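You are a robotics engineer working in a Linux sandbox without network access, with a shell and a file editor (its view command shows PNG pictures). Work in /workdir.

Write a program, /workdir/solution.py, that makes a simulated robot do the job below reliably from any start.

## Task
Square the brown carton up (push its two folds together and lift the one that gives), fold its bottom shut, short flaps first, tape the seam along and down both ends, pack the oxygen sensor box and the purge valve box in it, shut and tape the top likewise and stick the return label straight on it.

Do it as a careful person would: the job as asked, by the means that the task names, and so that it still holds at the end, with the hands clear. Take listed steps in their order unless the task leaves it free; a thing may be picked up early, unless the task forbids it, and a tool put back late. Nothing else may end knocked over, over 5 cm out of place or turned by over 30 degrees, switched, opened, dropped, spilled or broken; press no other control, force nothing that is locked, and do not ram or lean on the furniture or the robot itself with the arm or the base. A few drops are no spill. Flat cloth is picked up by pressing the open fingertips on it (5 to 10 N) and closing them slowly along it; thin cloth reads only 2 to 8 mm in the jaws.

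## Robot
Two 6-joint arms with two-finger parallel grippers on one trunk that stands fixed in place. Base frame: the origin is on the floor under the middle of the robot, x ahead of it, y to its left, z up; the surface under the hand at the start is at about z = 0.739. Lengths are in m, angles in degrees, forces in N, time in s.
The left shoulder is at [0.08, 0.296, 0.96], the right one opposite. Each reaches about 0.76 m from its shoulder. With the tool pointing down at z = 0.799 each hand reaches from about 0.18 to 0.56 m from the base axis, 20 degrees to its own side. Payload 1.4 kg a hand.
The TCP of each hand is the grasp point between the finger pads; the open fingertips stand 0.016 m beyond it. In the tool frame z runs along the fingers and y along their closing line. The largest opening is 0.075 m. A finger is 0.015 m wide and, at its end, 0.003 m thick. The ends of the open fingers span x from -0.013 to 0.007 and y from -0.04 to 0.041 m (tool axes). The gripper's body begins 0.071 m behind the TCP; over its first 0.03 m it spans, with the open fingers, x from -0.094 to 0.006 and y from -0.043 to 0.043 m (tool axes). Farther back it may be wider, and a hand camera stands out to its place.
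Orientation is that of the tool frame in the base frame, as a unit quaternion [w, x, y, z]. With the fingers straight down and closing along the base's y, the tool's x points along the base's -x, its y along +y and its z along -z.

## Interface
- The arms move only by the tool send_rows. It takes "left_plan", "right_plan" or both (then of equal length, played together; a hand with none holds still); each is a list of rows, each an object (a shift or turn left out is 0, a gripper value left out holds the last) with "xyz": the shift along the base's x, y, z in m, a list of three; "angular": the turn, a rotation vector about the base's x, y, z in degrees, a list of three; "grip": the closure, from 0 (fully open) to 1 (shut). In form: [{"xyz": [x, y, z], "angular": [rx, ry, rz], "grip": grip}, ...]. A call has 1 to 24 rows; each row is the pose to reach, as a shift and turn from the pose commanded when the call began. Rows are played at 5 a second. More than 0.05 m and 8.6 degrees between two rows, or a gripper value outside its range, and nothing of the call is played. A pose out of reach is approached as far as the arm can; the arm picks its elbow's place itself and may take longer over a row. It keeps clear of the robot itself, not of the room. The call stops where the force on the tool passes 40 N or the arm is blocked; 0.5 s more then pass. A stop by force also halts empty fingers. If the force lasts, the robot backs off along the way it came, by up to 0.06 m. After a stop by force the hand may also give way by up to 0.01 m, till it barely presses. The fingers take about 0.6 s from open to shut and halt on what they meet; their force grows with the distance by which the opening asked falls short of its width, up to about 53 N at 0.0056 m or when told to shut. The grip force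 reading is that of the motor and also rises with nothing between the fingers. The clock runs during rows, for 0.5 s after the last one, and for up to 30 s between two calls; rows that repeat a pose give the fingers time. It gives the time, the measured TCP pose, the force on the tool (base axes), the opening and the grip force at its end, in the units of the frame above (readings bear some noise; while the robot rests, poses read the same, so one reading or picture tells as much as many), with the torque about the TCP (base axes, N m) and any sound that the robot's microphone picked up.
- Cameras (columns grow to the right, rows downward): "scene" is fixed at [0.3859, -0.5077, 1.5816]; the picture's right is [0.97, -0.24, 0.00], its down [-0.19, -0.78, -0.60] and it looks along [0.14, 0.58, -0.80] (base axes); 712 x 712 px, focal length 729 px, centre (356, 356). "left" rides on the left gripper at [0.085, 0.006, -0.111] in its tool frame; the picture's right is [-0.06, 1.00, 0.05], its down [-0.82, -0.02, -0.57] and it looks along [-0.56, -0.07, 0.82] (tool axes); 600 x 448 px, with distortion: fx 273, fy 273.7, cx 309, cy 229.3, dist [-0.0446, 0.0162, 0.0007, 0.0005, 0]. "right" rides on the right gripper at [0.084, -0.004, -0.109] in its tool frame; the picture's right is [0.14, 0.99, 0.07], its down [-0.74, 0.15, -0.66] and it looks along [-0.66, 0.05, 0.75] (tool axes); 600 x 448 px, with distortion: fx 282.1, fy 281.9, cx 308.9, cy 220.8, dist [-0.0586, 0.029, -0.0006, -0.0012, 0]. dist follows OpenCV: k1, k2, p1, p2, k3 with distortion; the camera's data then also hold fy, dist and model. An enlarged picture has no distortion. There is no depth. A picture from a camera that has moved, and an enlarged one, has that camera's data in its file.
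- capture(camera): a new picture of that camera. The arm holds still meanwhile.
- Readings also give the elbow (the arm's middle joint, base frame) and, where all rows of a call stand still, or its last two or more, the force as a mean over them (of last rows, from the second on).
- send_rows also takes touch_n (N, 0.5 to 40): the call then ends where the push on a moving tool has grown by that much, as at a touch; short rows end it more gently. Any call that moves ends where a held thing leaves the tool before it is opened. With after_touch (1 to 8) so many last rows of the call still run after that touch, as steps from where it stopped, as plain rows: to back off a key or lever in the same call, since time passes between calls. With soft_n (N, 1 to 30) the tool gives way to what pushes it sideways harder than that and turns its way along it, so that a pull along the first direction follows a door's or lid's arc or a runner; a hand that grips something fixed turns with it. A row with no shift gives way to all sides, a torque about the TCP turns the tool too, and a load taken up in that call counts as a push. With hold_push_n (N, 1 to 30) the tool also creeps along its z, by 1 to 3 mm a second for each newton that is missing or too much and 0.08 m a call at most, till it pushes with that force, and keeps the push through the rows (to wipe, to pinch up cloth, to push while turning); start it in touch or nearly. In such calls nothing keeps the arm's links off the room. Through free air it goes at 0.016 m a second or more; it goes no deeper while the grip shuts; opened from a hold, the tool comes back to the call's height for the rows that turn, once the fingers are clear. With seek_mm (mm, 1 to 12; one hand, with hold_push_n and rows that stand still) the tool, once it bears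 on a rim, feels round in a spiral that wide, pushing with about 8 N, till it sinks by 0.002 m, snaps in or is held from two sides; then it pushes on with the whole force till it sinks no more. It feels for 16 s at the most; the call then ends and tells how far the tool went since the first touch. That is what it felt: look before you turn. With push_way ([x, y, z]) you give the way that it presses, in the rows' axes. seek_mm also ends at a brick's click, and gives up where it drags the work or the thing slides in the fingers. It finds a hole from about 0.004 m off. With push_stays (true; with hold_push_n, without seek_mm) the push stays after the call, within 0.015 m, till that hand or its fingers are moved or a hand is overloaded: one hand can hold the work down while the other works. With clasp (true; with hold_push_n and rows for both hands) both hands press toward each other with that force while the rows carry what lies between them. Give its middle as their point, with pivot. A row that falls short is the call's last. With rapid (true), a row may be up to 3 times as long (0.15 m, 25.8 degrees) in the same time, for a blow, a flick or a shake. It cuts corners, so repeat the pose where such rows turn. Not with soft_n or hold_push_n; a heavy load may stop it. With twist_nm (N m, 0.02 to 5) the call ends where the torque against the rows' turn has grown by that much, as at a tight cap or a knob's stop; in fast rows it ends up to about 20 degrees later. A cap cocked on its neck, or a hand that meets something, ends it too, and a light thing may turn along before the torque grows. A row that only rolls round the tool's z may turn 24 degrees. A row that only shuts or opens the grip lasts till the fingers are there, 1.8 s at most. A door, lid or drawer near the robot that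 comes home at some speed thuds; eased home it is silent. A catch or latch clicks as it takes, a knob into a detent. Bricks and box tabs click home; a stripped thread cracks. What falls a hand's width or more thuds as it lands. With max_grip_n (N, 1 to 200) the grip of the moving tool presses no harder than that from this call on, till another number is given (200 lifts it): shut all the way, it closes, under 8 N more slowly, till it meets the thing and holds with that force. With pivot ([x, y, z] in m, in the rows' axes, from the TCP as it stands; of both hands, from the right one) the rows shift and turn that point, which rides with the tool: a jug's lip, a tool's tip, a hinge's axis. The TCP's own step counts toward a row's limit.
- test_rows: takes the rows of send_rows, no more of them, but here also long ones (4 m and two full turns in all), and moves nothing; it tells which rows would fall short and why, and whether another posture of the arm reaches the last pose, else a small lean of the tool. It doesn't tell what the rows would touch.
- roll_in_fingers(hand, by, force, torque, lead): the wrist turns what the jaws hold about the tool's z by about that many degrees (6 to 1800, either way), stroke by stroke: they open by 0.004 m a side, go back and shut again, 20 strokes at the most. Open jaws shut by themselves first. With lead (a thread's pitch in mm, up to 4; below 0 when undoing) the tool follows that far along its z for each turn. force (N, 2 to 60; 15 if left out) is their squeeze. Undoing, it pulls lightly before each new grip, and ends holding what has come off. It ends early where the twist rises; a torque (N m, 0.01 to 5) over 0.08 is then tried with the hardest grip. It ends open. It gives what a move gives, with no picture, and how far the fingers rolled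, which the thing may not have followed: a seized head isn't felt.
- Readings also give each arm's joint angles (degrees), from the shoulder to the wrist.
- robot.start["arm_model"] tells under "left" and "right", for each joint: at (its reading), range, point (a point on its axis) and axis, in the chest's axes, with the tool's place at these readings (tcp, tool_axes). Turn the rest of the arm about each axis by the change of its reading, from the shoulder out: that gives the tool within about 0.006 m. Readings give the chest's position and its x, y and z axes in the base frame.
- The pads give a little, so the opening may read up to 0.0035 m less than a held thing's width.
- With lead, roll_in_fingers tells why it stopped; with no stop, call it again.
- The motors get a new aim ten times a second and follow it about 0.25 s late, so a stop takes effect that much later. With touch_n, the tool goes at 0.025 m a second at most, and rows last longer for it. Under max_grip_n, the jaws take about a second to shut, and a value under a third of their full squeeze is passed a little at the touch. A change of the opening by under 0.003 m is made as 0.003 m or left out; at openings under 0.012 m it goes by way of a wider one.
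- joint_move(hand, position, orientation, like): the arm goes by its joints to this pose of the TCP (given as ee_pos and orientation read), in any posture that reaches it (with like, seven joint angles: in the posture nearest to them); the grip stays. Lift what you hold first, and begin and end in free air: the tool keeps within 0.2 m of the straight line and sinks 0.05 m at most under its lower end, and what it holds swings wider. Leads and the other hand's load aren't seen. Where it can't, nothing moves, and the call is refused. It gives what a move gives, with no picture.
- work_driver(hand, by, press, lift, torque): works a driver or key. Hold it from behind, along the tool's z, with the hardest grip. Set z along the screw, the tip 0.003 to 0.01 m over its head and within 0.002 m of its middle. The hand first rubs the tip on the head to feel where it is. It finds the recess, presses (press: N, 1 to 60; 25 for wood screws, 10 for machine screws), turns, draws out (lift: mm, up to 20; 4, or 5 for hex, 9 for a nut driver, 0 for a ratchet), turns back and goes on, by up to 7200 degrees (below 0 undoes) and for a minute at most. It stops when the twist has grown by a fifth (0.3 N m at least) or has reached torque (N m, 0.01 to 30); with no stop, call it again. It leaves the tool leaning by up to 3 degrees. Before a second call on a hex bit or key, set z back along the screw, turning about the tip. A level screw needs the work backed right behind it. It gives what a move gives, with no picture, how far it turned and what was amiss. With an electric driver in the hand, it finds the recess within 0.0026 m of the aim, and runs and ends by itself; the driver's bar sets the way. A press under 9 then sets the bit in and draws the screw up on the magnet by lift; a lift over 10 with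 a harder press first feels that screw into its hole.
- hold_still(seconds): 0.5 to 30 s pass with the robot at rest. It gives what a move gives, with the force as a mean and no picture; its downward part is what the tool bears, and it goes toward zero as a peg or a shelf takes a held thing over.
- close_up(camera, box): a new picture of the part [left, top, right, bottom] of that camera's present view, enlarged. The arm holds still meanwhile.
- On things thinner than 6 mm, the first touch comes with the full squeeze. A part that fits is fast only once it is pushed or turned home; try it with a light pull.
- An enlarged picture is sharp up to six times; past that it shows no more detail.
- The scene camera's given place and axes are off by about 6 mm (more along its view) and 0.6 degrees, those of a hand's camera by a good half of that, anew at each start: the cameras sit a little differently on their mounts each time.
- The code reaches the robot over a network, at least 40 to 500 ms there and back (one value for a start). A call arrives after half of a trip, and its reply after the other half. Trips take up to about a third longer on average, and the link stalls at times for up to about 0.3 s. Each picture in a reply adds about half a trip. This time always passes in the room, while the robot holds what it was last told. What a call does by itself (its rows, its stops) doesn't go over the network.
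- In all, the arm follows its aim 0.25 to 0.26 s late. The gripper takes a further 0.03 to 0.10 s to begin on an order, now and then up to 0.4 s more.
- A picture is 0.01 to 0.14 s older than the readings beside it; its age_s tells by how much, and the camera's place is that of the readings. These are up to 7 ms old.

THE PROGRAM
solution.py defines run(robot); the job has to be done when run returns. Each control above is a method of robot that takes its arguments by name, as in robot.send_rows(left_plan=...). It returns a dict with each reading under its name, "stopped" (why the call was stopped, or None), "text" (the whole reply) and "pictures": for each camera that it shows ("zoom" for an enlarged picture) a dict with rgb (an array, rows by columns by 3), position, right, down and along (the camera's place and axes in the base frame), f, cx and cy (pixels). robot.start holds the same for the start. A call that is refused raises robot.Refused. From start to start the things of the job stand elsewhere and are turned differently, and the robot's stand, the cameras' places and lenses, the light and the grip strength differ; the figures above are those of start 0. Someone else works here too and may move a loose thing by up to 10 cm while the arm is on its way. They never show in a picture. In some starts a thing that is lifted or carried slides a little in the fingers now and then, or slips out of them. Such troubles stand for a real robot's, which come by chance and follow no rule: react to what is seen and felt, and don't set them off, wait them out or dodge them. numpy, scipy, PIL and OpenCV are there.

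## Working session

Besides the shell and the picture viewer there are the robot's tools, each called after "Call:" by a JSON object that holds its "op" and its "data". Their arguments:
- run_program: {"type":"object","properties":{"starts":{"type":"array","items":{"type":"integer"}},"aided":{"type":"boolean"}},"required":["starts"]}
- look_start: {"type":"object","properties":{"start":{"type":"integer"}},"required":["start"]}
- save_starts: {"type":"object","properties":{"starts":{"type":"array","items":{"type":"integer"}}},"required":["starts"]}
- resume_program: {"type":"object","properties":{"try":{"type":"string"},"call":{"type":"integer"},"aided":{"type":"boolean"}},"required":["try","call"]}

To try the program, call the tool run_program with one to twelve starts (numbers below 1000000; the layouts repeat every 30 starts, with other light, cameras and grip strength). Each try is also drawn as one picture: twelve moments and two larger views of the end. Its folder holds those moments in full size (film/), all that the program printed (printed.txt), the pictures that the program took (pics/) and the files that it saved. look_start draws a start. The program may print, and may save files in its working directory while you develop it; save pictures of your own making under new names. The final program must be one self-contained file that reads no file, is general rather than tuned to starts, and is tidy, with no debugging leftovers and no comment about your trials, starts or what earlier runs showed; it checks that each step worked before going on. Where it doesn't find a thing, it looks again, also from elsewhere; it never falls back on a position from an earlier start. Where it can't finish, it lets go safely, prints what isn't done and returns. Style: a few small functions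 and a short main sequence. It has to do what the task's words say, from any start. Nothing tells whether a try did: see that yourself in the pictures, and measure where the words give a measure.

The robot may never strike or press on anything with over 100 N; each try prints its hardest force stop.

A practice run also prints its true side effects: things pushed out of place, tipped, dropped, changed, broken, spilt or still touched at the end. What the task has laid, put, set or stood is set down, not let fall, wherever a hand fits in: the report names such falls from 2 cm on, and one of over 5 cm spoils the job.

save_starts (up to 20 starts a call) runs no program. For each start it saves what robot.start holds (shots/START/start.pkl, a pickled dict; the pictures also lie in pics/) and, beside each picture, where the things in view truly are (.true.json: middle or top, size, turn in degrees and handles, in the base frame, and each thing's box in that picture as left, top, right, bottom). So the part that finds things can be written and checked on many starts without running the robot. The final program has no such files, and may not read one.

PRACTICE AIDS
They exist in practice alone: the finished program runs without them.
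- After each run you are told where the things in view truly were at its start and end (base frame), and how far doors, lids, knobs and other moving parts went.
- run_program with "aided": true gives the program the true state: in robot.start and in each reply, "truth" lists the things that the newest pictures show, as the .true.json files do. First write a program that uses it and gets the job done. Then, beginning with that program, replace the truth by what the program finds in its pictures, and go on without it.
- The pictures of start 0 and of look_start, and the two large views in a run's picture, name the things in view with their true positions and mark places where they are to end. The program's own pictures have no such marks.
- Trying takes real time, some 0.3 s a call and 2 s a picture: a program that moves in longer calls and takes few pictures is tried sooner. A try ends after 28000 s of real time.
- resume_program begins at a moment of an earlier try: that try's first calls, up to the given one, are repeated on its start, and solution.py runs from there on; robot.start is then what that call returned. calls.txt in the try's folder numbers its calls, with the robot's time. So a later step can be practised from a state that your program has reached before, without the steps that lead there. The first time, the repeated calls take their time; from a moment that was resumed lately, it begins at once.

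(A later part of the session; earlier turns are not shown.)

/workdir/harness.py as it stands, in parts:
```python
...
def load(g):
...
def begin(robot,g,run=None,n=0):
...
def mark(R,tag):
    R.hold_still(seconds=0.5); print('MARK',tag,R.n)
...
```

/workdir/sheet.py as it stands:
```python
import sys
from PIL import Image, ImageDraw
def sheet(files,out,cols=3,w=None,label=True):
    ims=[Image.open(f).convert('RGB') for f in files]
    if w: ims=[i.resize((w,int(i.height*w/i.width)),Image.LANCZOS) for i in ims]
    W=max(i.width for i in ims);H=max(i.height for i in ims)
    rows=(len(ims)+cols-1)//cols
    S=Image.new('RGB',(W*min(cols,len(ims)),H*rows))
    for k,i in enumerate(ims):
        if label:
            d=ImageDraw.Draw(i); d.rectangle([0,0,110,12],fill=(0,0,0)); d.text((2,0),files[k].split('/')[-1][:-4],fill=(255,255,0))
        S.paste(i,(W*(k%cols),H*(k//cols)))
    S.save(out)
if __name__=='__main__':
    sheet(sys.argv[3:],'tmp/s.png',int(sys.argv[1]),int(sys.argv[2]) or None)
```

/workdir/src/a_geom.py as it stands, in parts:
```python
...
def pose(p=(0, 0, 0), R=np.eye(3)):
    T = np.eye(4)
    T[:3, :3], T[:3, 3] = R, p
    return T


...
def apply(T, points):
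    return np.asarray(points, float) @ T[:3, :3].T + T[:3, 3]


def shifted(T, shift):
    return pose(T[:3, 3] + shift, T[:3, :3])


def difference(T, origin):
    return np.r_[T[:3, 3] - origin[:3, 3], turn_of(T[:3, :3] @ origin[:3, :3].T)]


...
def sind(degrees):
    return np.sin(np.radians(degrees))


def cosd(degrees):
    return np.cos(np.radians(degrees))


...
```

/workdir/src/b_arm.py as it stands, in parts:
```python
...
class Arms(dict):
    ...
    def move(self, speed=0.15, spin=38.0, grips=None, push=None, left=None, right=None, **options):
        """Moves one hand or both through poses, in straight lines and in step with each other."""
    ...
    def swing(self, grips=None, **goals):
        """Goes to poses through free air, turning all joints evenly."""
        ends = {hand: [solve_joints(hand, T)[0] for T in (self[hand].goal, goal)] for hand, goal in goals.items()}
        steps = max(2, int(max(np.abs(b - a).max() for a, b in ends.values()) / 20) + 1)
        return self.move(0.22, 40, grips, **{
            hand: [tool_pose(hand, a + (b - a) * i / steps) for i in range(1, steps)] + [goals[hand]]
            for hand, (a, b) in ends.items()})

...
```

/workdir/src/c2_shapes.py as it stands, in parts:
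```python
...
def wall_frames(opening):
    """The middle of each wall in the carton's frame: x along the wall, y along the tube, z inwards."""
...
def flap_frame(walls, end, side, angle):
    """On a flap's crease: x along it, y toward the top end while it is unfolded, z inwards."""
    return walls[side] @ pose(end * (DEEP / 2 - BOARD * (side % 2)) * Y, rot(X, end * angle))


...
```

Call:
{"op": "run_program", "data": {"starts": [0], "aided": true}}

```text
start 0: the program ran to its end; ended at 58 s after 47 calls; force stops 0; side effects: ship carton right is still touched; ship carton back is still touched; ship carton front bottom is still touched; picture: runs/017_start0/film.png
truly, at the start (base frame, m): brown carton middle [0.465, -0.003, 0.741], turned -92.0 degrees; oxygen sensor box middle [0.473, 0.309, 0.757], turned 55.0 degrees; brown carton inside top [0.42, -0.001, 0.827], turned -92.0 degrees; purge valve box middle [0.351, 0.18, 0.76], turned -25.0 degrees; return label middle [0.58, 0.249, 0.814], turned -88.0 degrees; brown carton front bottom flap middle [0.371, 0.001, 0.741], turned to 0.0 degrees (shut 90.0, open 0.0); brown carton left bottom flap middle [0.376, 0.036, 0.748], turned to 0.0 degrees (shut 90.0, open 0.0); brown carton back bottom flap middle [0.364, -0.168, 0.751], turned to 0.0 degrees (shut 90.0, open 0.0); brown carton right bottom flap middle [0.366, -0.204, 0.744], turned to -0.0 degrees (shut 90.0, open 0.0); brown carton left wall middle [0.466, 0.033, 0.748], turned to 2.0 degrees (shut 90.0, open 0.0); brown carton back wall middle [0.458, -0.172, 0.751], turned to 178.0 degrees (shut 90.0, open 0.0); brown carton right wall middle [0.456, -0.208, 0.744], turned to 2.0 degrees (shut 90.0, open 0.0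); brown carton left top flap middle [0.556, 0.029, 0.748], turned to 0.0 degrees (shut 90.0, open 0.0); brown carton front top flap middle [0.558, -0.006, 0.741], turned to 0.0 degrees (shut 90.0, open 0.0); brown carton back top flap middle [0.551, -0.176, 0.751], turned to 0.0 degrees (shut 90.0, open 0.0); label feeder middle [0.606, 0.25, 0.776], turned -88.0 degrees
truly, at the end (base frame, m): brown carton middle [0.466, 0.001, 0.741], turned -92.0 degrees; oxygen sensor box middle [0.473, 0.309, 0.757], turned 55.0 degrees; brown carton inside top [0.422, 0.003, 0.827], turned -92.0 degrees; purge valve box middle [0.351, 0.18, 0.76], turned -25.0 degrees; return label middle [0.58, 0.249, 0.814], turned -88.0 degrees; brown carton front bottom flap middle [0.372, 0.004, 0.741], turned to -0.0 degrees (shut 90.0, open 0.0); brown carton right wall middle [0.461, -0.182, 0.8], turned to 43.5 degrees (shut 90.0, open 0.0); brown carton left bottom flap middle [0.378, 0.064, 0.803], turned to 0.1 degrees (shut 90.0, open 0.0); brown carton right bottom flap middle [0.371, -0.179, 0.8], turned to -0.0 degrees (shut 90.0, open 0.0); brown carton back wall middle [0.463, -0.122, 0.862], turned to 136.5 degrees (shut 90.0, open 0.0); brown carton back bottom flap middle [0.369, -0.119, 0.862], turned to 0.0 degrees (shut 90.0, open 0.0); brown carton right top flap middle [0.551, -0.184, 0.8], turned to -0.0 degrees (shut 90.0, open 0.0); brown carton left wall middle [0.468, 0.061, 0.803], turned to 43.5 degrees (shut 90.0, open 0.0); brown carton back top flap middle [0.557, -0.124, 0.862], turned to 0.0 degrees (shut 90.0, open 0.0); red tape gun middle [0.543, -0.431, 0.768], turned 33.0 degrees; brown carton front top flap middle [0.56, -0.001, 0.741], turned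 to 0.0 degrees (shut 90.0, open 0.0)
truly, parts that move: brown carton front bottom flap turns from 90 (shut) to 0 (open) degrees: 0 at the start, 0 to 0 on the way, -0 at the end; brown carton left bottom flap turns from 90 (shut) to 0 (open) degrees: 0 at the start, 0 to 0.1 on the way, 0.1 at the end; brown carton back bottom flap turns from 90 (shut) to 0 (open) degrees: 0 at the start, 0 to 0 on the way, 0 at the end; brown carton right bottom flap turns from 90 (shut) to 0 (open) degrees: -0 at the start, -0 to -0 on the way, -0 at the end; brown carton left wall turns from 90 (shut) to 0 (open) degrees: 2 at the start, 2 to 43.5 on the way, 43.5 at the end; brown carton back wall turns from 90 (shut) to 0 (open) degrees: 178 at the start, 136.5 to 178 on the way, 136.5 at the end; brown carton right wall turns from 90 (shut) to 0 (open) degrees: 2 at the start, 2 to 43.5 on the way, 43.5 at the end; brown carton left top flap turns from 90 (shut) to 0 (open) degrees: 0 at the start, 0 to 0 on the way, 0 at the end
MARK calibrated 25
  [  24.2 -150.4    6.7] [-0.1  0.1  1. ] [305.1 -35.9   2.8] [-0.3  1.6  1. ]
[28] down: c [0.465, -0.003, 0.741] yaw -92.0 tilt 0 wall [2.0] bot L0 R-0 F0 B0 top l? R-0 F0 B0
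  [  24.6 -132.3    6. ] [-1.7  3.1  1.3] [305.1 -35.9   2.9] [0.4 0.  1.5]
[30] in: c [0.466, -0.003, 0.741] yaw -93.0 tilt 0 wall [2.0] bot L0 R-0 F0 B0 top l? R-0 F0 B0
  [  23.5 -136.5   -2.5] [-0.1  0.2 11.5] [305.1 -35.9   2.9] [ 0.1 -0.1  1.4]
[32] press: c [0.466, -0.003, 0.741] yaw -93.0 tilt 0 wall [2.0] bot L0 R-0 F-0 B0 top l? R-0 F0 B0
  [  23.6 -136.8   -2.4] [-1.5 -1.2 10. ] [289.3 -35.2   2.3] [ 1.5 -3.1 -1.2]
[34] touch: c [0.466, -0.003, 0.741] yaw -93.0 tilt 0 wall [2.0] bot L0 R-0 F-0 B0 top l? R-0 F0 B0
MARK pinned 35
  [  23.6 -136.7   -2.4] [-0.5  0.9 11. ] [286.9 -33.7  10.2] [ 2.8 -4.1 -3.6]
[37] 5: c [0.466, -0.002, 0.741] yaw -93.0 tilt 0 wall [3.5] bot L0 R-0 F-0 B0 top l? R-0 F0 B0
  [  23.  -136.4   -2.4] [ 0.7  1.3 10.9] [284.9 -31.6  24.8] [-0.5 -4.8 -1.2]
[39] 10: c [0.466, -0.001, 0.741] yaw -92.0 tilt 0 wall [8.5] bot L0 R-0 F-0 B0 top l? R-0 F0 B0
  [  22.3 -136.8   -2.3] [-0.3  0.5 10.9] [277.6 -30.4  52.2] [ 0.2 -5.  -3. ]
[41] 20: c [0.466, 0.001, 0.741] yaw -92.0 tilt 0 wall [17.9] bot L0 R-0 F-0 B0 top l? R-0 F0 B0
  [  22.1 -136.8   -2.4] [-0.5  0.3 11. ] [265.7 -30.4  80. ] [-0.3 -4.5 -1.2]
[43] 30: c [0.466, 0.001, 0.741] yaw -92.0 tilt 0 wall [28.1] bot L0 R-0 F-0 B0 top l? R-0 F0 B0
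  [  22.1 -136.8   -2.4] [ 0.   0.6 10.5] [239.3 -31.4 117.1] [ 0.  -2.9  0.7]
[45] 45: c [0.466, 0.001, 0.741] yaw -92.0 tilt 0 wall [43.5] bot L0 R-0 F-0 B0 top l? R-0 F0 B0
```

```bash
cd /workdir && cat > solution.py <<'EOF'
import sys; sys.path.insert(0,'/workdir')
import harness,dev,time,pickle; harness.load(globals()); from harness import state,mark
def tip(p,R): return pose(vec(*p)-R@FINGER_END,R)
def run(robot):
    R,A=harness.begin(robot,globals(),'017_start0',45); C=R.mem['C']
    def rep(tag,cam='scene'):
        print(' ',*[f"{(apply(inv(C)@A[h].at(),FINGER_END)*1000).round()} {A[h].force}" for h in HANDS[1:]],end=''); R.capture(camera=cam); print(tag,[R.fresh[n]['now'] for n in R.fresh if n.endswith('t wall')],R.fresh.get('brown carton',{}).get('tilt'))
    RR=aim([-sind(55),0,-cosd(55)],-Y)
    def Q(a,off=0.0035,r=0.165): return C@tip((0.117+r*cosd(a)+off*sind(a),-0.035,0.0035+r*sind(a)-off*cosd(a)),RR)
    a0=45
    for a1 in (60,90,105,120):
        A.move(0.06,right=[Q(a) for a in np.arange(a0,a1+1,5)]); rep(a1)
        A.move(0.06,right=[Q(a) for a in np.arange(a1,a1-46,-5)]); rep('back'); a0=a1-45
        R.hold_still(seconds=5); rep('5 s')
    mark(R,'done'); R.capture(camera='left'); R.capture(camera='right')
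EOF
```

```text
(no output)
```

Call:
{"op": "resume_program", "data": {"try": "017_start0", "call": 45, "aided": true}}

```text
start 0: the program ran to its end; ended at 125 s after 30 calls; force stops 0; side effects: ship carton right is still touched; ship carton back is still touched; ship carton front bottom is still touched; picture: runs/018_start0/film.png
truly, at the start (base frame, m): brown carton middle [0.465, -0.003, 0.741], turned -92.0 degrees; oxygen sensor box middle [0.473, 0.309, 0.757], turned 55.0 degrees; brown carton inside top [0.42, -0.001, 0.827], turned -92.0 degrees; purge valve box middle [0.351, 0.18, 0.76], turned -25.0 degrees; return label middle [0.58, 0.249, 0.814], turned -88.0 degrees; brown carton front bottom flap middle [0.371, 0.001, 0.741], turned to 0.0 degrees (shut 90.0, open 0.0); brown carton left bottom flap middle [0.376, 0.036, 0.748], turned to 0.0 degrees (shut 90.0, open 0.0); brown carton back bottom flap middle [0.364, -0.168, 0.751], turned to 0.0 degrees (shut 90.0, open 0.0); brown carton right bottom flap middle [0.366, -0.204, 0.744], turned to -0.0 degrees (shut 90.0, open 0.0); brown carton left wall middle [0.466, 0.033, 0.748], turned to 2.0 degrees (shut 90.0, open 0.0); brown carton back wall middle [0.458, -0.172, 0.751], turned to 178.0 degrees (shut 90.0, open 0.0); brown carton right wall middle [0.456, -0.208, 0.744], turned to 2.0 degrees (shut 90.0, open 0.0); brown carton left top flap middle [0.556, 0.029, 0.748], turned to 0.0 degrees (shut 90.0, open 0.0); brown carton front top flap middle [0.558, -0.006, 0.741], turned to 0.0 degrees (shut 90.0, open 0.0); brown carton back top flap middle [0.551, -0.176, 0.751], turned to 0.0 degrees (shut 90.0, open 0.0); label feeder middle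 [0.606, 0.25, 0.776], turned -88.0 degrees
truly, at the end (base frame, m): brown carton middle [0.466, 0.002, 0.741], turned -92.0 degrees; oxygen sensor box middle [0.473, 0.309, 0.757], turned 55.0 degrees; purge valve box middle [0.351, 0.187, 0.76], turned -20.0 degrees; return label middle [0.58, 0.249, 0.814], turned -88.0 degrees; brown carton front bottom flap middle [0.372, 0.004, 0.741], turned to -0.0 degrees (shut 90.0, open 0.0); brown carton right wall middle [0.462, -0.144, 0.824], turned to 73.9 degrees (shut 90.0, open 0.0); brown carton right bottom flap middle [0.372, -0.141, 0.824], turned to -0.0 degrees (shut 90.0, open 0.0); brown carton back wall middle [0.465, -0.045, 0.908], turned to 106.1 degrees (shut 90.0, open 0.0); brown carton back bottom flap middle [0.371, -0.043, 0.908], turned to 0.0 degrees (shut 90.0, open 0.0); brown carton left bottom flap middle [0.379, 0.102, 0.825], turned to 0.9 degrees (shut 90.0, open 0.0); brown carton right top flap middle [0.552, -0.146, 0.824], turned to -0.0 degrees (shut 90.0, open 0.0); brown carton back top flap middle [0.559, -0.048, 0.908], turned to 0.0 degrees (shut 90.0, open 0.0); brown carton front top flap middle [0.56, -0.001, 0.741], turned to 0.0 degrees (shut 90.0, open 0.0); brown carton left top flap middle [0.559, 0.097, 0.825], turned to 0.0 degrees (shut 90.0, open 0.0); red tape gun middle [0.543, -0.431, 0.768], turned 33.0 degrees; label feeder middle [0.606, 0.25, 0.776], turned -88.0 degrees
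truly, parts that move: brown carton front bottom flap turns from 90 (shut) to 0 (open) degrees: 0 at the start, 0 to 0 on the way, -0 at the end; brown carton left bottom flap turns from 90 (shut) to 0 (open) degrees: 0 at the start, 0 to 0.9 on the way, 0.9 at the end; brown carton back bottom flap turns from 90 (shut) to 0 (open) degrees: 0 at the start, 0 to 0 on the way, 0 at the end; brown carton right bottom flap turns from 90 (shut) to 0 (open) degrees: -0 at the start, -0 to -0 on the way, -0 at the end; brown carton left wall turns from 90 (shut) to 0 (open) degrees: 2 at the start, 2 to 117.7 on the way, 73.9 at the end; brown carton back wall turns from 90 (shut) to 0 (open) degrees: 178 at the start, 62.3 to 178 on the way, 106.1 at the end; brown carton right wall turns from 90 (shut) to 0 (open) degrees: 2 at the start, 2 to 117.7 on the way, 73.9 at the end; brown carton left top flap turns from 90 (shut) to 0 (open) degrees: 0 at the start, 0 to 0 on the way, 0 at the end
  [210. -34. 143.] [ 2.7 -4.8  0.8]60 [56.6, 56.6] 0
  [279. -34.  43.] [-3.5  1.1  1.3]back [15.1, 15.1] 0
  [279. -34.  43.] [-3.5  1.1  1.3]5 s [15.1, 15.1] 0
  [123. -33. 172.] [ 4.3 -2.3  1.6]90 [87.8, 87.8] 0
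  [238. -33. 118.] [-2.6  0.8  0.3]back [43.9, 43.9] 0
  [238. -33. 118.] [-2.6  0.8  0.3]5 s [43.9, 43.9] 0
  [ 78. -35. 169.] [ 0.8 -1.6  2.3]105 [103.0, 103.0] 0
  [204. -33. 147.] [-1.7  0.6  0.9]back [59.0, 59.0] 0
  [204. -33. 147.] [-1.7  0.6  0.9]5 s [59.0, 59.0] 0
  [ 37. -35. 154.] [ 0.5 -0.7  1.8]120 [117.7, 117.7] 0
  [163. -34. 165.] [-3.3  0.7  0.6]back [73.9, 73.9] 0
  [163. -34. 165.] [-3.3  0.7  0.6]5 s [73.9, 73.9] 0
MARK done 73
```

```bash
cd /workdir && cat > solution.py <<'EOF'
import sys; sys.path.insert(0,'/workdir')
import harness,dev,time,pickle; harness.load(globals()); from harness import state,mark
def tip(p,R): return pose(vec(*p)-R@FINGER_END,R)
def run(robot):
    R,A=harness.begin(robot,globals(),'017_start0',45); C=R.mem['C']
    def rep(tag,cam='scene'):
        print(' ',*[f"{(apply(inv(C)@A[h].at(),FINGER_END)*1000).round()} {A[h].force}" for h in HANDS[1:]],end=''); R.capture(camera=cam); print(tag,[R.fresh[n]['now'] for n in R.fresh if n.endswith('t wall')],R.fresh.get('brown carton',{}).get('tilt'))
    RR=aim([-sind(55),0,-cosd(55)],-Y)
    def Q(a,off=0.0035,r=0.165): return C@tip((0.117+r*cosd(a)+off*sind(a),-0.035,0.0035+r*sind(a)-off*cosd(a)),RR)
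    a0=45
    for a1,a2,hold in ((92,5,0.5),(92,5,20),(120,10,0.5),(150,20,0.5),(170,20,0.5)):
        A.move(0.12,right=[Q(a) for a in np.arange(a0,a1+1,5)]); R.hold_still(seconds=hold); rep(a1)
        A.move(0.12,right=[Q(a) for a in np.arange(a1,a2-1,-5)]); rep(f'back {a2}'); a0=a2
EOF
```

```text
(no output)
```

Call:
{"op": "resume_program", "data": {"try": "017_start0", "call": 45, "aided": true}}

```text
start 0: the program ran to its end; ended at 141 s after 29 calls; force stops 0; side effects: none; picture: runs/019_start0/film.png
truly, at the start (base frame, m): brown carton middle [0.465, -0.003, 0.741], turned -92.0 degrees; oxygen sensor box middle [0.473, 0.309, 0.757], turned 55.0 degrees; brown carton inside top [0.42, -0.001, 0.827], turned -92.0 degrees; purge valve box middle [0.351, 0.18, 0.76], turned -25.0 degrees; return label middle [0.58, 0.249, 0.814], turned -88.0 degrees; brown carton front bottom flap middle [0.371, 0.001, 0.741], turned to 0.0 degrees (shut 90.0, open 0.0); brown carton left bottom flap middle [0.376, 0.036, 0.748], turned to 0.0 degrees (shut 90.0, open 0.0); brown carton back bottom flap middle [0.364, -0.168, 0.751], turned to 0.0 degrees (shut 90.0, open 0.0); brown carton right bottom flap middle [0.366, -0.204, 0.744], turned to -0.0 degrees (shut 90.0, open 0.0); brown carton left wall middle [0.466, 0.033, 0.748], turned to 2.0 degrees (shut 90.0, open 0.0); brown carton back wall middle [0.458, -0.172, 0.751], turned to 178.0 degrees (shut 90.0, open 0.0); brown carton right wall middle [0.456, -0.208, 0.744], turned to 2.0 degrees (shut 90.0, open 0.0); brown carton left top flap middle [0.556, 0.029, 0.748], turned to 0.0 degrees (shut 90.0, open 0.0); brown carton front top flap middle [0.558, -0.006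, 0.741], turned to 0.0 degrees (shut 90.0, open 0.0); brown carton back top flap middle [0.551, -0.176, 0.751], turned to 0.0 degrees (shut 90.0, open 0.0); label feeder middle [0.606, 0.25, 0.776], turned -88.0 degrees
truly, at the end (base frame, m): brown carton middle [0.472, 0.021, 0.741], turned -97.0 degrees; oxygen sensor box middle [0.473, 0.309, 0.757], turned 55.0 degrees; purge valve box middle [0.357, 0.227, 0.76], turned -2.0 degrees; return label middle [0.58, 0.249, 0.814], turned -88.0 degrees; brown carton front bottom flap middle [0.379, 0.032, 0.741], turned to 0.7 degrees (shut 90.0, open 0.0); brown carton right bottom flap middle [0.369, -0.088, 0.828], turned to -1.3 degrees (shut 90.0, open 0.0); brown carton right wall middle [0.458, -0.097, 0.828], turned to 91.8 degrees (shut 90.0, open 0.0); brown carton back bottom flap middle [0.38, 0.038, 0.915], turned to -1.2 degrees (shut 90.0, open 0.0); red tape gun middle [0.543, -0.431, 0.768], turned 33.0 degrees; brown carton left bottom flap middle [0.397, 0.154, 0.828], turned to 1.3 degrees (shut 90.0, open 0.0); brown carton right top flap middle [0.547, -0.108, 0.828], turned to -0.0 degrees (shut 90.0, open 0.0); brown carton back wall middle [0.473, 0.027, 0.914], turned to 88.2 degrees (shut 90.0, open 0.0); brown carton front top flap middle [0.565, 0.01, 0.741], turned to 0.1 degrees (shut 90.0, open 0.0); brown carton back top flap middle [0.566, 0.015, 0.915], turned to -1.2 degrees (shut 90.0, open 0.0); label feeder middle [0.606, 0.25, 0.776], turned -88.0 degrees
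truly, parts that move: brown carton front bottom flap turns from 90 (shut) to 0 (open) degrees: 0 at the start, 0 to 6.2 on the way, 0.7 at the end; brown carton left bottom flap turns from 90 (shut) to 0 (open) degrees: 0 at the start, 0 to 5.2 on the way, 1.3 at the end; brown carton back bottom flap turns from 90 (shut) to 0 (open) degrees: 0 at the start, -2.3 to 0 on the way, -1.2 at the end; brown carton right bottom flap turns from 90 (shut) to 0 (open) degrees: -0 at the start, -3.1 to -0 on the way, -1.3 at the end; brown carton left wall turns from 90 (shut) to 0 (open) degrees: 2 at the start, 2 to 135 on the way, 135 at the end; brown carton back wall turns from 90 (shut) to 0 (open) degrees: 178 at the start, 45 to 178 on the way, 88.2 at the end; brown carton right wall turns from 90 (shut) to 0 (open) degrees: 2 at the start, 2 to 135 on the way, 91.8 at the end; brown carton left top flap turns from 90 (shut) to 0 (open) degrees: 0 at the start, 0 to 9.5 on the way, 9.5 at the end
  [123. -34. 172.] [ 3.7 -2.6  1.4]92 [87.8] 0
  [284. -34.  22.] [-3.4  1.4  1.3]back 5 [7.6, 7.6] 0
  [124. -33. 172.] [ 3.5 -0.9  0. ]92 [87.6] 0
  [283. -33.  22.] [-2.1  0.9  1.4]back 5 [7.7, 7.7] 0
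  [ 37. -34. 154.] [ 0.6 -1.1  3. ]120 [117.7] 0
  [280. -35.  30.] [-3.4  2.1  1.8]back 10 [43.8, 43.8] 0
  [ -5. -35. 123.] [ -7.5 -16.8  12.2]150 [135.0] 0
  [273. -35.  58.] [-3.2  1.8  0.6]back 20 [84.0] 0
  [-28. -44. 121.] [-10.7 -25.8  22.3]170 [135.0] 6
  [273. -34.  58.] [-2.4  1.8  1. ]back 20 [91.8] 0
```

```bash
cd /workdir && cat >> harness.py <<'EOF'
SIDES=('front','right','back','left')
def true_carton(R,g,cam='scene'):
    """pose (in the program's frame), opening and flaps from the truth"""
    if cam: R.capture(camera=cam)
    T=R.truth; F=R.fresh
    w=[(180-F[n]['now']) if 'back' in n else F[n]['now'] for n in F if n.endswith('wall')]; th=w[0] if w else T['brown carton right wall']['now']
    fl=np.array([T.get(f'brown carton {s} {e} flap',{}).get('now',0) for e in ('bottom','top') for s in SIDES])
    B=g['carton_blocks'](np.eye(4),th,fl); a=[];b=[]
    for k,s in enumerate(SIDES):
        for j,n in enumerate((f'brown carton {s} wall' if k else 'brown carton',f'brown carton {s} bottom flap',f'brown carton {s} top flap')):
            if n in F: a.append(B[3*k+j][0][:3,3]); b.append(F[n]['centre'])
    a,b=np.array(a),np.array(b); Rm=g['Rotation'].align_vectors(b-b.mean(0),a-a.mean(0))[0].as_matrix()
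    return R.mem['W']@g['pose'](b.mean(0)-Rm@a.mean(0),Rm),th,fl
EOF
cat > solution.py <<'EOF'
import sys; sys.path.insert(0,'/workdir')
import harness,dev,time,pickle; harness.load(globals()); from harness import state,mark
def tip(p,R): return pose(vec(*p)-R@FINGER_END,R)
def run(robot):
    R,A=harness.begin(robot,globals(),'019_start0',74); C=R.mem['C']
    A.move(left=shifted(A['left'].goal,[-0.05,0.03,0.08]),right=shifted(A['right'].goal,[0,0,0.17]))
    C,th,fl=harness.true_carton(R,globals()); print(th,fl)
    def rep(tag):
        K,th,fl=harness.true_carton(R,globals()); print(R.n,tag,'th',th,fl[:4],'moved',(difference(inv(C)@K,np.eye(4))*[1000,1000,1000,1,1,1]).round(),A['right'].force)
    RL=aim([sind(35),0,-cosd(35)],-Y)
    A.move(left=[shifted(A['left'].goal,[0,0.05,0.17]),C@tip((0.0,0,0.22),RL)])
    A.move(0.04,left=C@tip((0.0,0,0.177),RL)); A.move(left=A['left'].goal,push=dict(left=-8*Z)); rep('held'); mark(R,'held')
    RR=aim([-sind(40),0.3,-cosd(40)],-Y)
    def Q(a): return C@tip(apply(flap_frame(wall_frames(90),BOTTOM,RIGHT,a),(0.04,-0.06,-0.005)),rot(Z,-0.5*a)@RR)
    A.swing(right=shifted(Q(-25),[0,0,0.08])); a0=-25
    for a1 in (40,90,120,150):
        A.move(0.08,right=[Q(a) for a in np.arange(a0,a1+1,5)]); rep(a1)
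        A.move(0.08,right=[Q(a) for a in np.arange(a1,-11,-5)]); rep('back'); a0=-10
    mark(R,'short'); R.capture(camera='right')
EOF
```

```text
(no output)
```

Call:
{"op": "resume_program", "data": {"try": "019_start0", "call": 74, "aided": true}}

```text
start 0: the program ran to its end; ended at 203 s after 30 calls; force stops 0; side effects: ship carton back is still touched; picture: runs/020_start0/film.png
truly, at the start (base frame, m): brown carton middle [0.465, -0.003, 0.741], turned -92.0 degrees; oxygen sensor box middle [0.473, 0.309, 0.757], turned 55.0 degrees; brown carton inside top [0.42, -0.001, 0.827], turned -92.0 degrees; purge valve box middle [0.351, 0.18, 0.76], turned -25.0 degrees; return label middle [0.58, 0.249, 0.814], turned -88.0 degrees; brown carton front bottom flap middle [0.371, 0.001, 0.741], turned to 0.0 degrees (shut 90.0, open 0.0); brown carton left bottom flap middle [0.376, 0.036, 0.748], turned to 0.0 degrees (shut 90.0, open 0.0); brown carton back bottom flap middle [0.364, -0.168, 0.751], turned to 0.0 degrees (shut 90.0, open 0.0); brown carton right bottom flap middle [0.366, -0.204, 0.744], turned to -0.0 degrees (shut 90.0, open 0.0); brown carton left wall middle [0.466, 0.033, 0.748], turned to 2.0 degrees (shut 90.0, open 0.0); brown carton back wall middle [0.458, -0.172, 0.751], turned to 178.0 degrees (shut 90.0, open 0.0); brown carton right wall middle [0.456, -0.208, 0.744], turned to 2.0 degrees (shut 90.0, open 0.0); brown carton left top flap middle [0.556, 0.029, 0.748], turned to 0.0 degrees (shut 90.0, open 0.0); brown carton front top flap middle [0.558, -0.006, 0.741], turned to 0.0 degrees (shut 90.0, open 0.0); brown carton back top flap middle [0.551, -0.176, 0.751], turned to 0.0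 degrees (shut 90.0, open 0.0); label feeder middle [0.606, 0.25, 0.776], turned -88.0 degrees
truly, at the end (base frame, m): brown carton middle [0.484, 0.041, 0.741], turned -112.0 degrees; oxygen sensor box middle [0.473, 0.309, 0.757], turned 55.0 degrees; purge valve box middle [0.357, 0.227, 0.76], turned -2.0 degrees; return label middle [0.58, 0.249, 0.814], turned -88.0 degrees; brown carton back wall middle [0.486, 0.047, 0.914], turned to 88.0 degrees (shut 90.0, open 0.0); brown carton back bottom flap middle [0.399, 0.082, 0.913], turned to 1.6 degrees (shut 90.0, open 0.0); brown carton right bottom flap middle [0.359, -0.03, 0.827], turned to 8.5 degrees (shut 90.0, open 0.0); brown carton back top flap middle [0.573, 0.011, 0.915], turned to -1.1 degrees (shut 90.0, open 0.0); brown carton right wall middle [0.439, -0.069, 0.828], turned to 92.0 degrees (shut 90.0, open 0.0); brown carton left wall middle [0.531, 0.157, 0.828], turned to 92.0 degrees (shut 90.0, open 0.0); brown carton left bottom flap middle [0.447, 0.19, 0.828], turned to 1.2 degrees (shut 90.0, open 0.0); brown carton right top flap middle [0.522, -0.103, 0.828], turned to -0.0 degrees (shut 90.0, open 0.0); brown carton left top flap middle [0.613, 0.121, 0.828], turned to 3.0 degrees (shut 90.0, open 0.0); brown carton front bottom flap middle [0.397, 0.076, 0.741], turned to 0.1 degrees (shut 90.0, open 0.0); brown carton front top flap middle [0.571, 0.006, 0.741], turned to 0.4 degrees (shut 90.0, open 0.0); label feeder middle [0.606, 0.25, 0.776], turned -88.0 degrees
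truly, parts that move: brown carton front bottom flap turns from 90 (shut) to 0 (open) degrees: 0 at the start, -0.7 to 6.2 on the way, 0.1 at the end; brown carton left bottom flap turns from 90 (shut) to 0 (open) degrees: 0 at the start, 0 to 5.2 on the way, 1.2 at the end; brown carton back bottom flap turns from 90 (shut) to 0 (open) degrees: 0 at the start, -2.3 to 2 on the way, 1.6 at the end; brown carton right bottom flap turns from 90 (shut) to 0 (open) degrees: -0 at the start, -3.1 to 19.5 on the way, 8.5 at the end; brown carton left wall turns from 90 (shut) to 0 (open) degrees: 2 at the start, 2 to 135 on the way, 92 at the end; brown carton back wall turns from 90 (shut) to 0 (open) degrees: 178 at the start, 45 to 178 on the way, 88 at the end; brown carton right wall turns from 90 (shut) to 0 (open) degrees: 2 at the start, 2 to 135 on the way, 92 at the end; brown carton left top flap turns from 90 (shut) to 0 (open) degrees: 0 at the start, 0 to 14.8 on the way, 3 at the end
91.8 [ 0.7 -1.3 -1.2  1.3  0.1 -0.  -1.2  9.5]
80 held th 91.2 [ 0.7 -1.3 -1.2  1.3] moved [ 0.  0. -0.  0. -0.  0.] [-0.5  0.1 -1.6]
MARK held 81
84 40 th 94.2 [ 0.7 16.  -1.2  1.3] moved [-0.  1. -0.  0.  0. -0.] [-4.  -5.6  1.7]
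86 back th 94.2 [ 0.7  3.5 -1.2  1.3] moved [-0.  1. -0.  0.  0. -0.] [-2.4  0.7  0.2]
88 90 th 98.0 [-0.6 19.4  1.1  1.3] moved [-3.  8.  0. -0.  0. -3.] [-6.1 -6.   1.8]
90 back th 94.9 [0.  7.6 1.1 1.3] moved [-5.  9.  0.  0.  0. -5.] [-2.5  0.2 -1.4]
93 120 th 97.7 [ 0.1 12.5  1.9  1.3] moved [-8. 16.  0.  0.  0. -4.] [-7.1 -6.3  0.6]
96 back th 93.1 [0.1 8.4 1.6 1.2] moved [-12.  10.   0.  -0.   0.  -9.] [-2.4  0.4 -0.9]
99 150 th 96.9 [ 0.1 12.1  2.   1.2] moved [-13.  22.   0.   0.   0.  -5.] [-7.1 -2.7  0.4]
102 back th 92.0 [0.1 8.5 1.6 1.2] moved [-21.   9.   0.   0.   0. -15.] [-3.3  1.1 -0.2]
MARK short 103
```

```bash
cd /workdir && ls runs/020_start0/pics/*.png runs/020_start0/film | head -40; python3 sheet.py 3 480 $(ls runs/020_start0/pics/*.png | grep -v /000_ | tail -9 | sed -n '1p;3p;9p')
```

```text
runs/020_start0/pics/094_scene.png
runs/020_start0/pics/096_scene.png
runs/020_start0/pics/101_scene.png
runs/020_start0/pics/105_scene.png
runs/020_start0/pics/107_scene.png
runs/020_start0/pics/109_scene.png
runs/020_start0/pics/111_scene.png
runs/020_start0/pics/114_scene.png
runs/020_start0/pics/117_scene.png
runs/020_start0/pics/120_scene.png
runs/020_start0/pics/123_scene.png
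runs/020_start0/pics/125_right.png

runs/020_start0/film:
00_57s.png
01_91s.png
02_108s.png
03_122s.png
04_138s.png
05_143s.png
06_150s.png
07_158s.png
08_166s.png
09_178s.png
10_194s.png
11_203s.png
```

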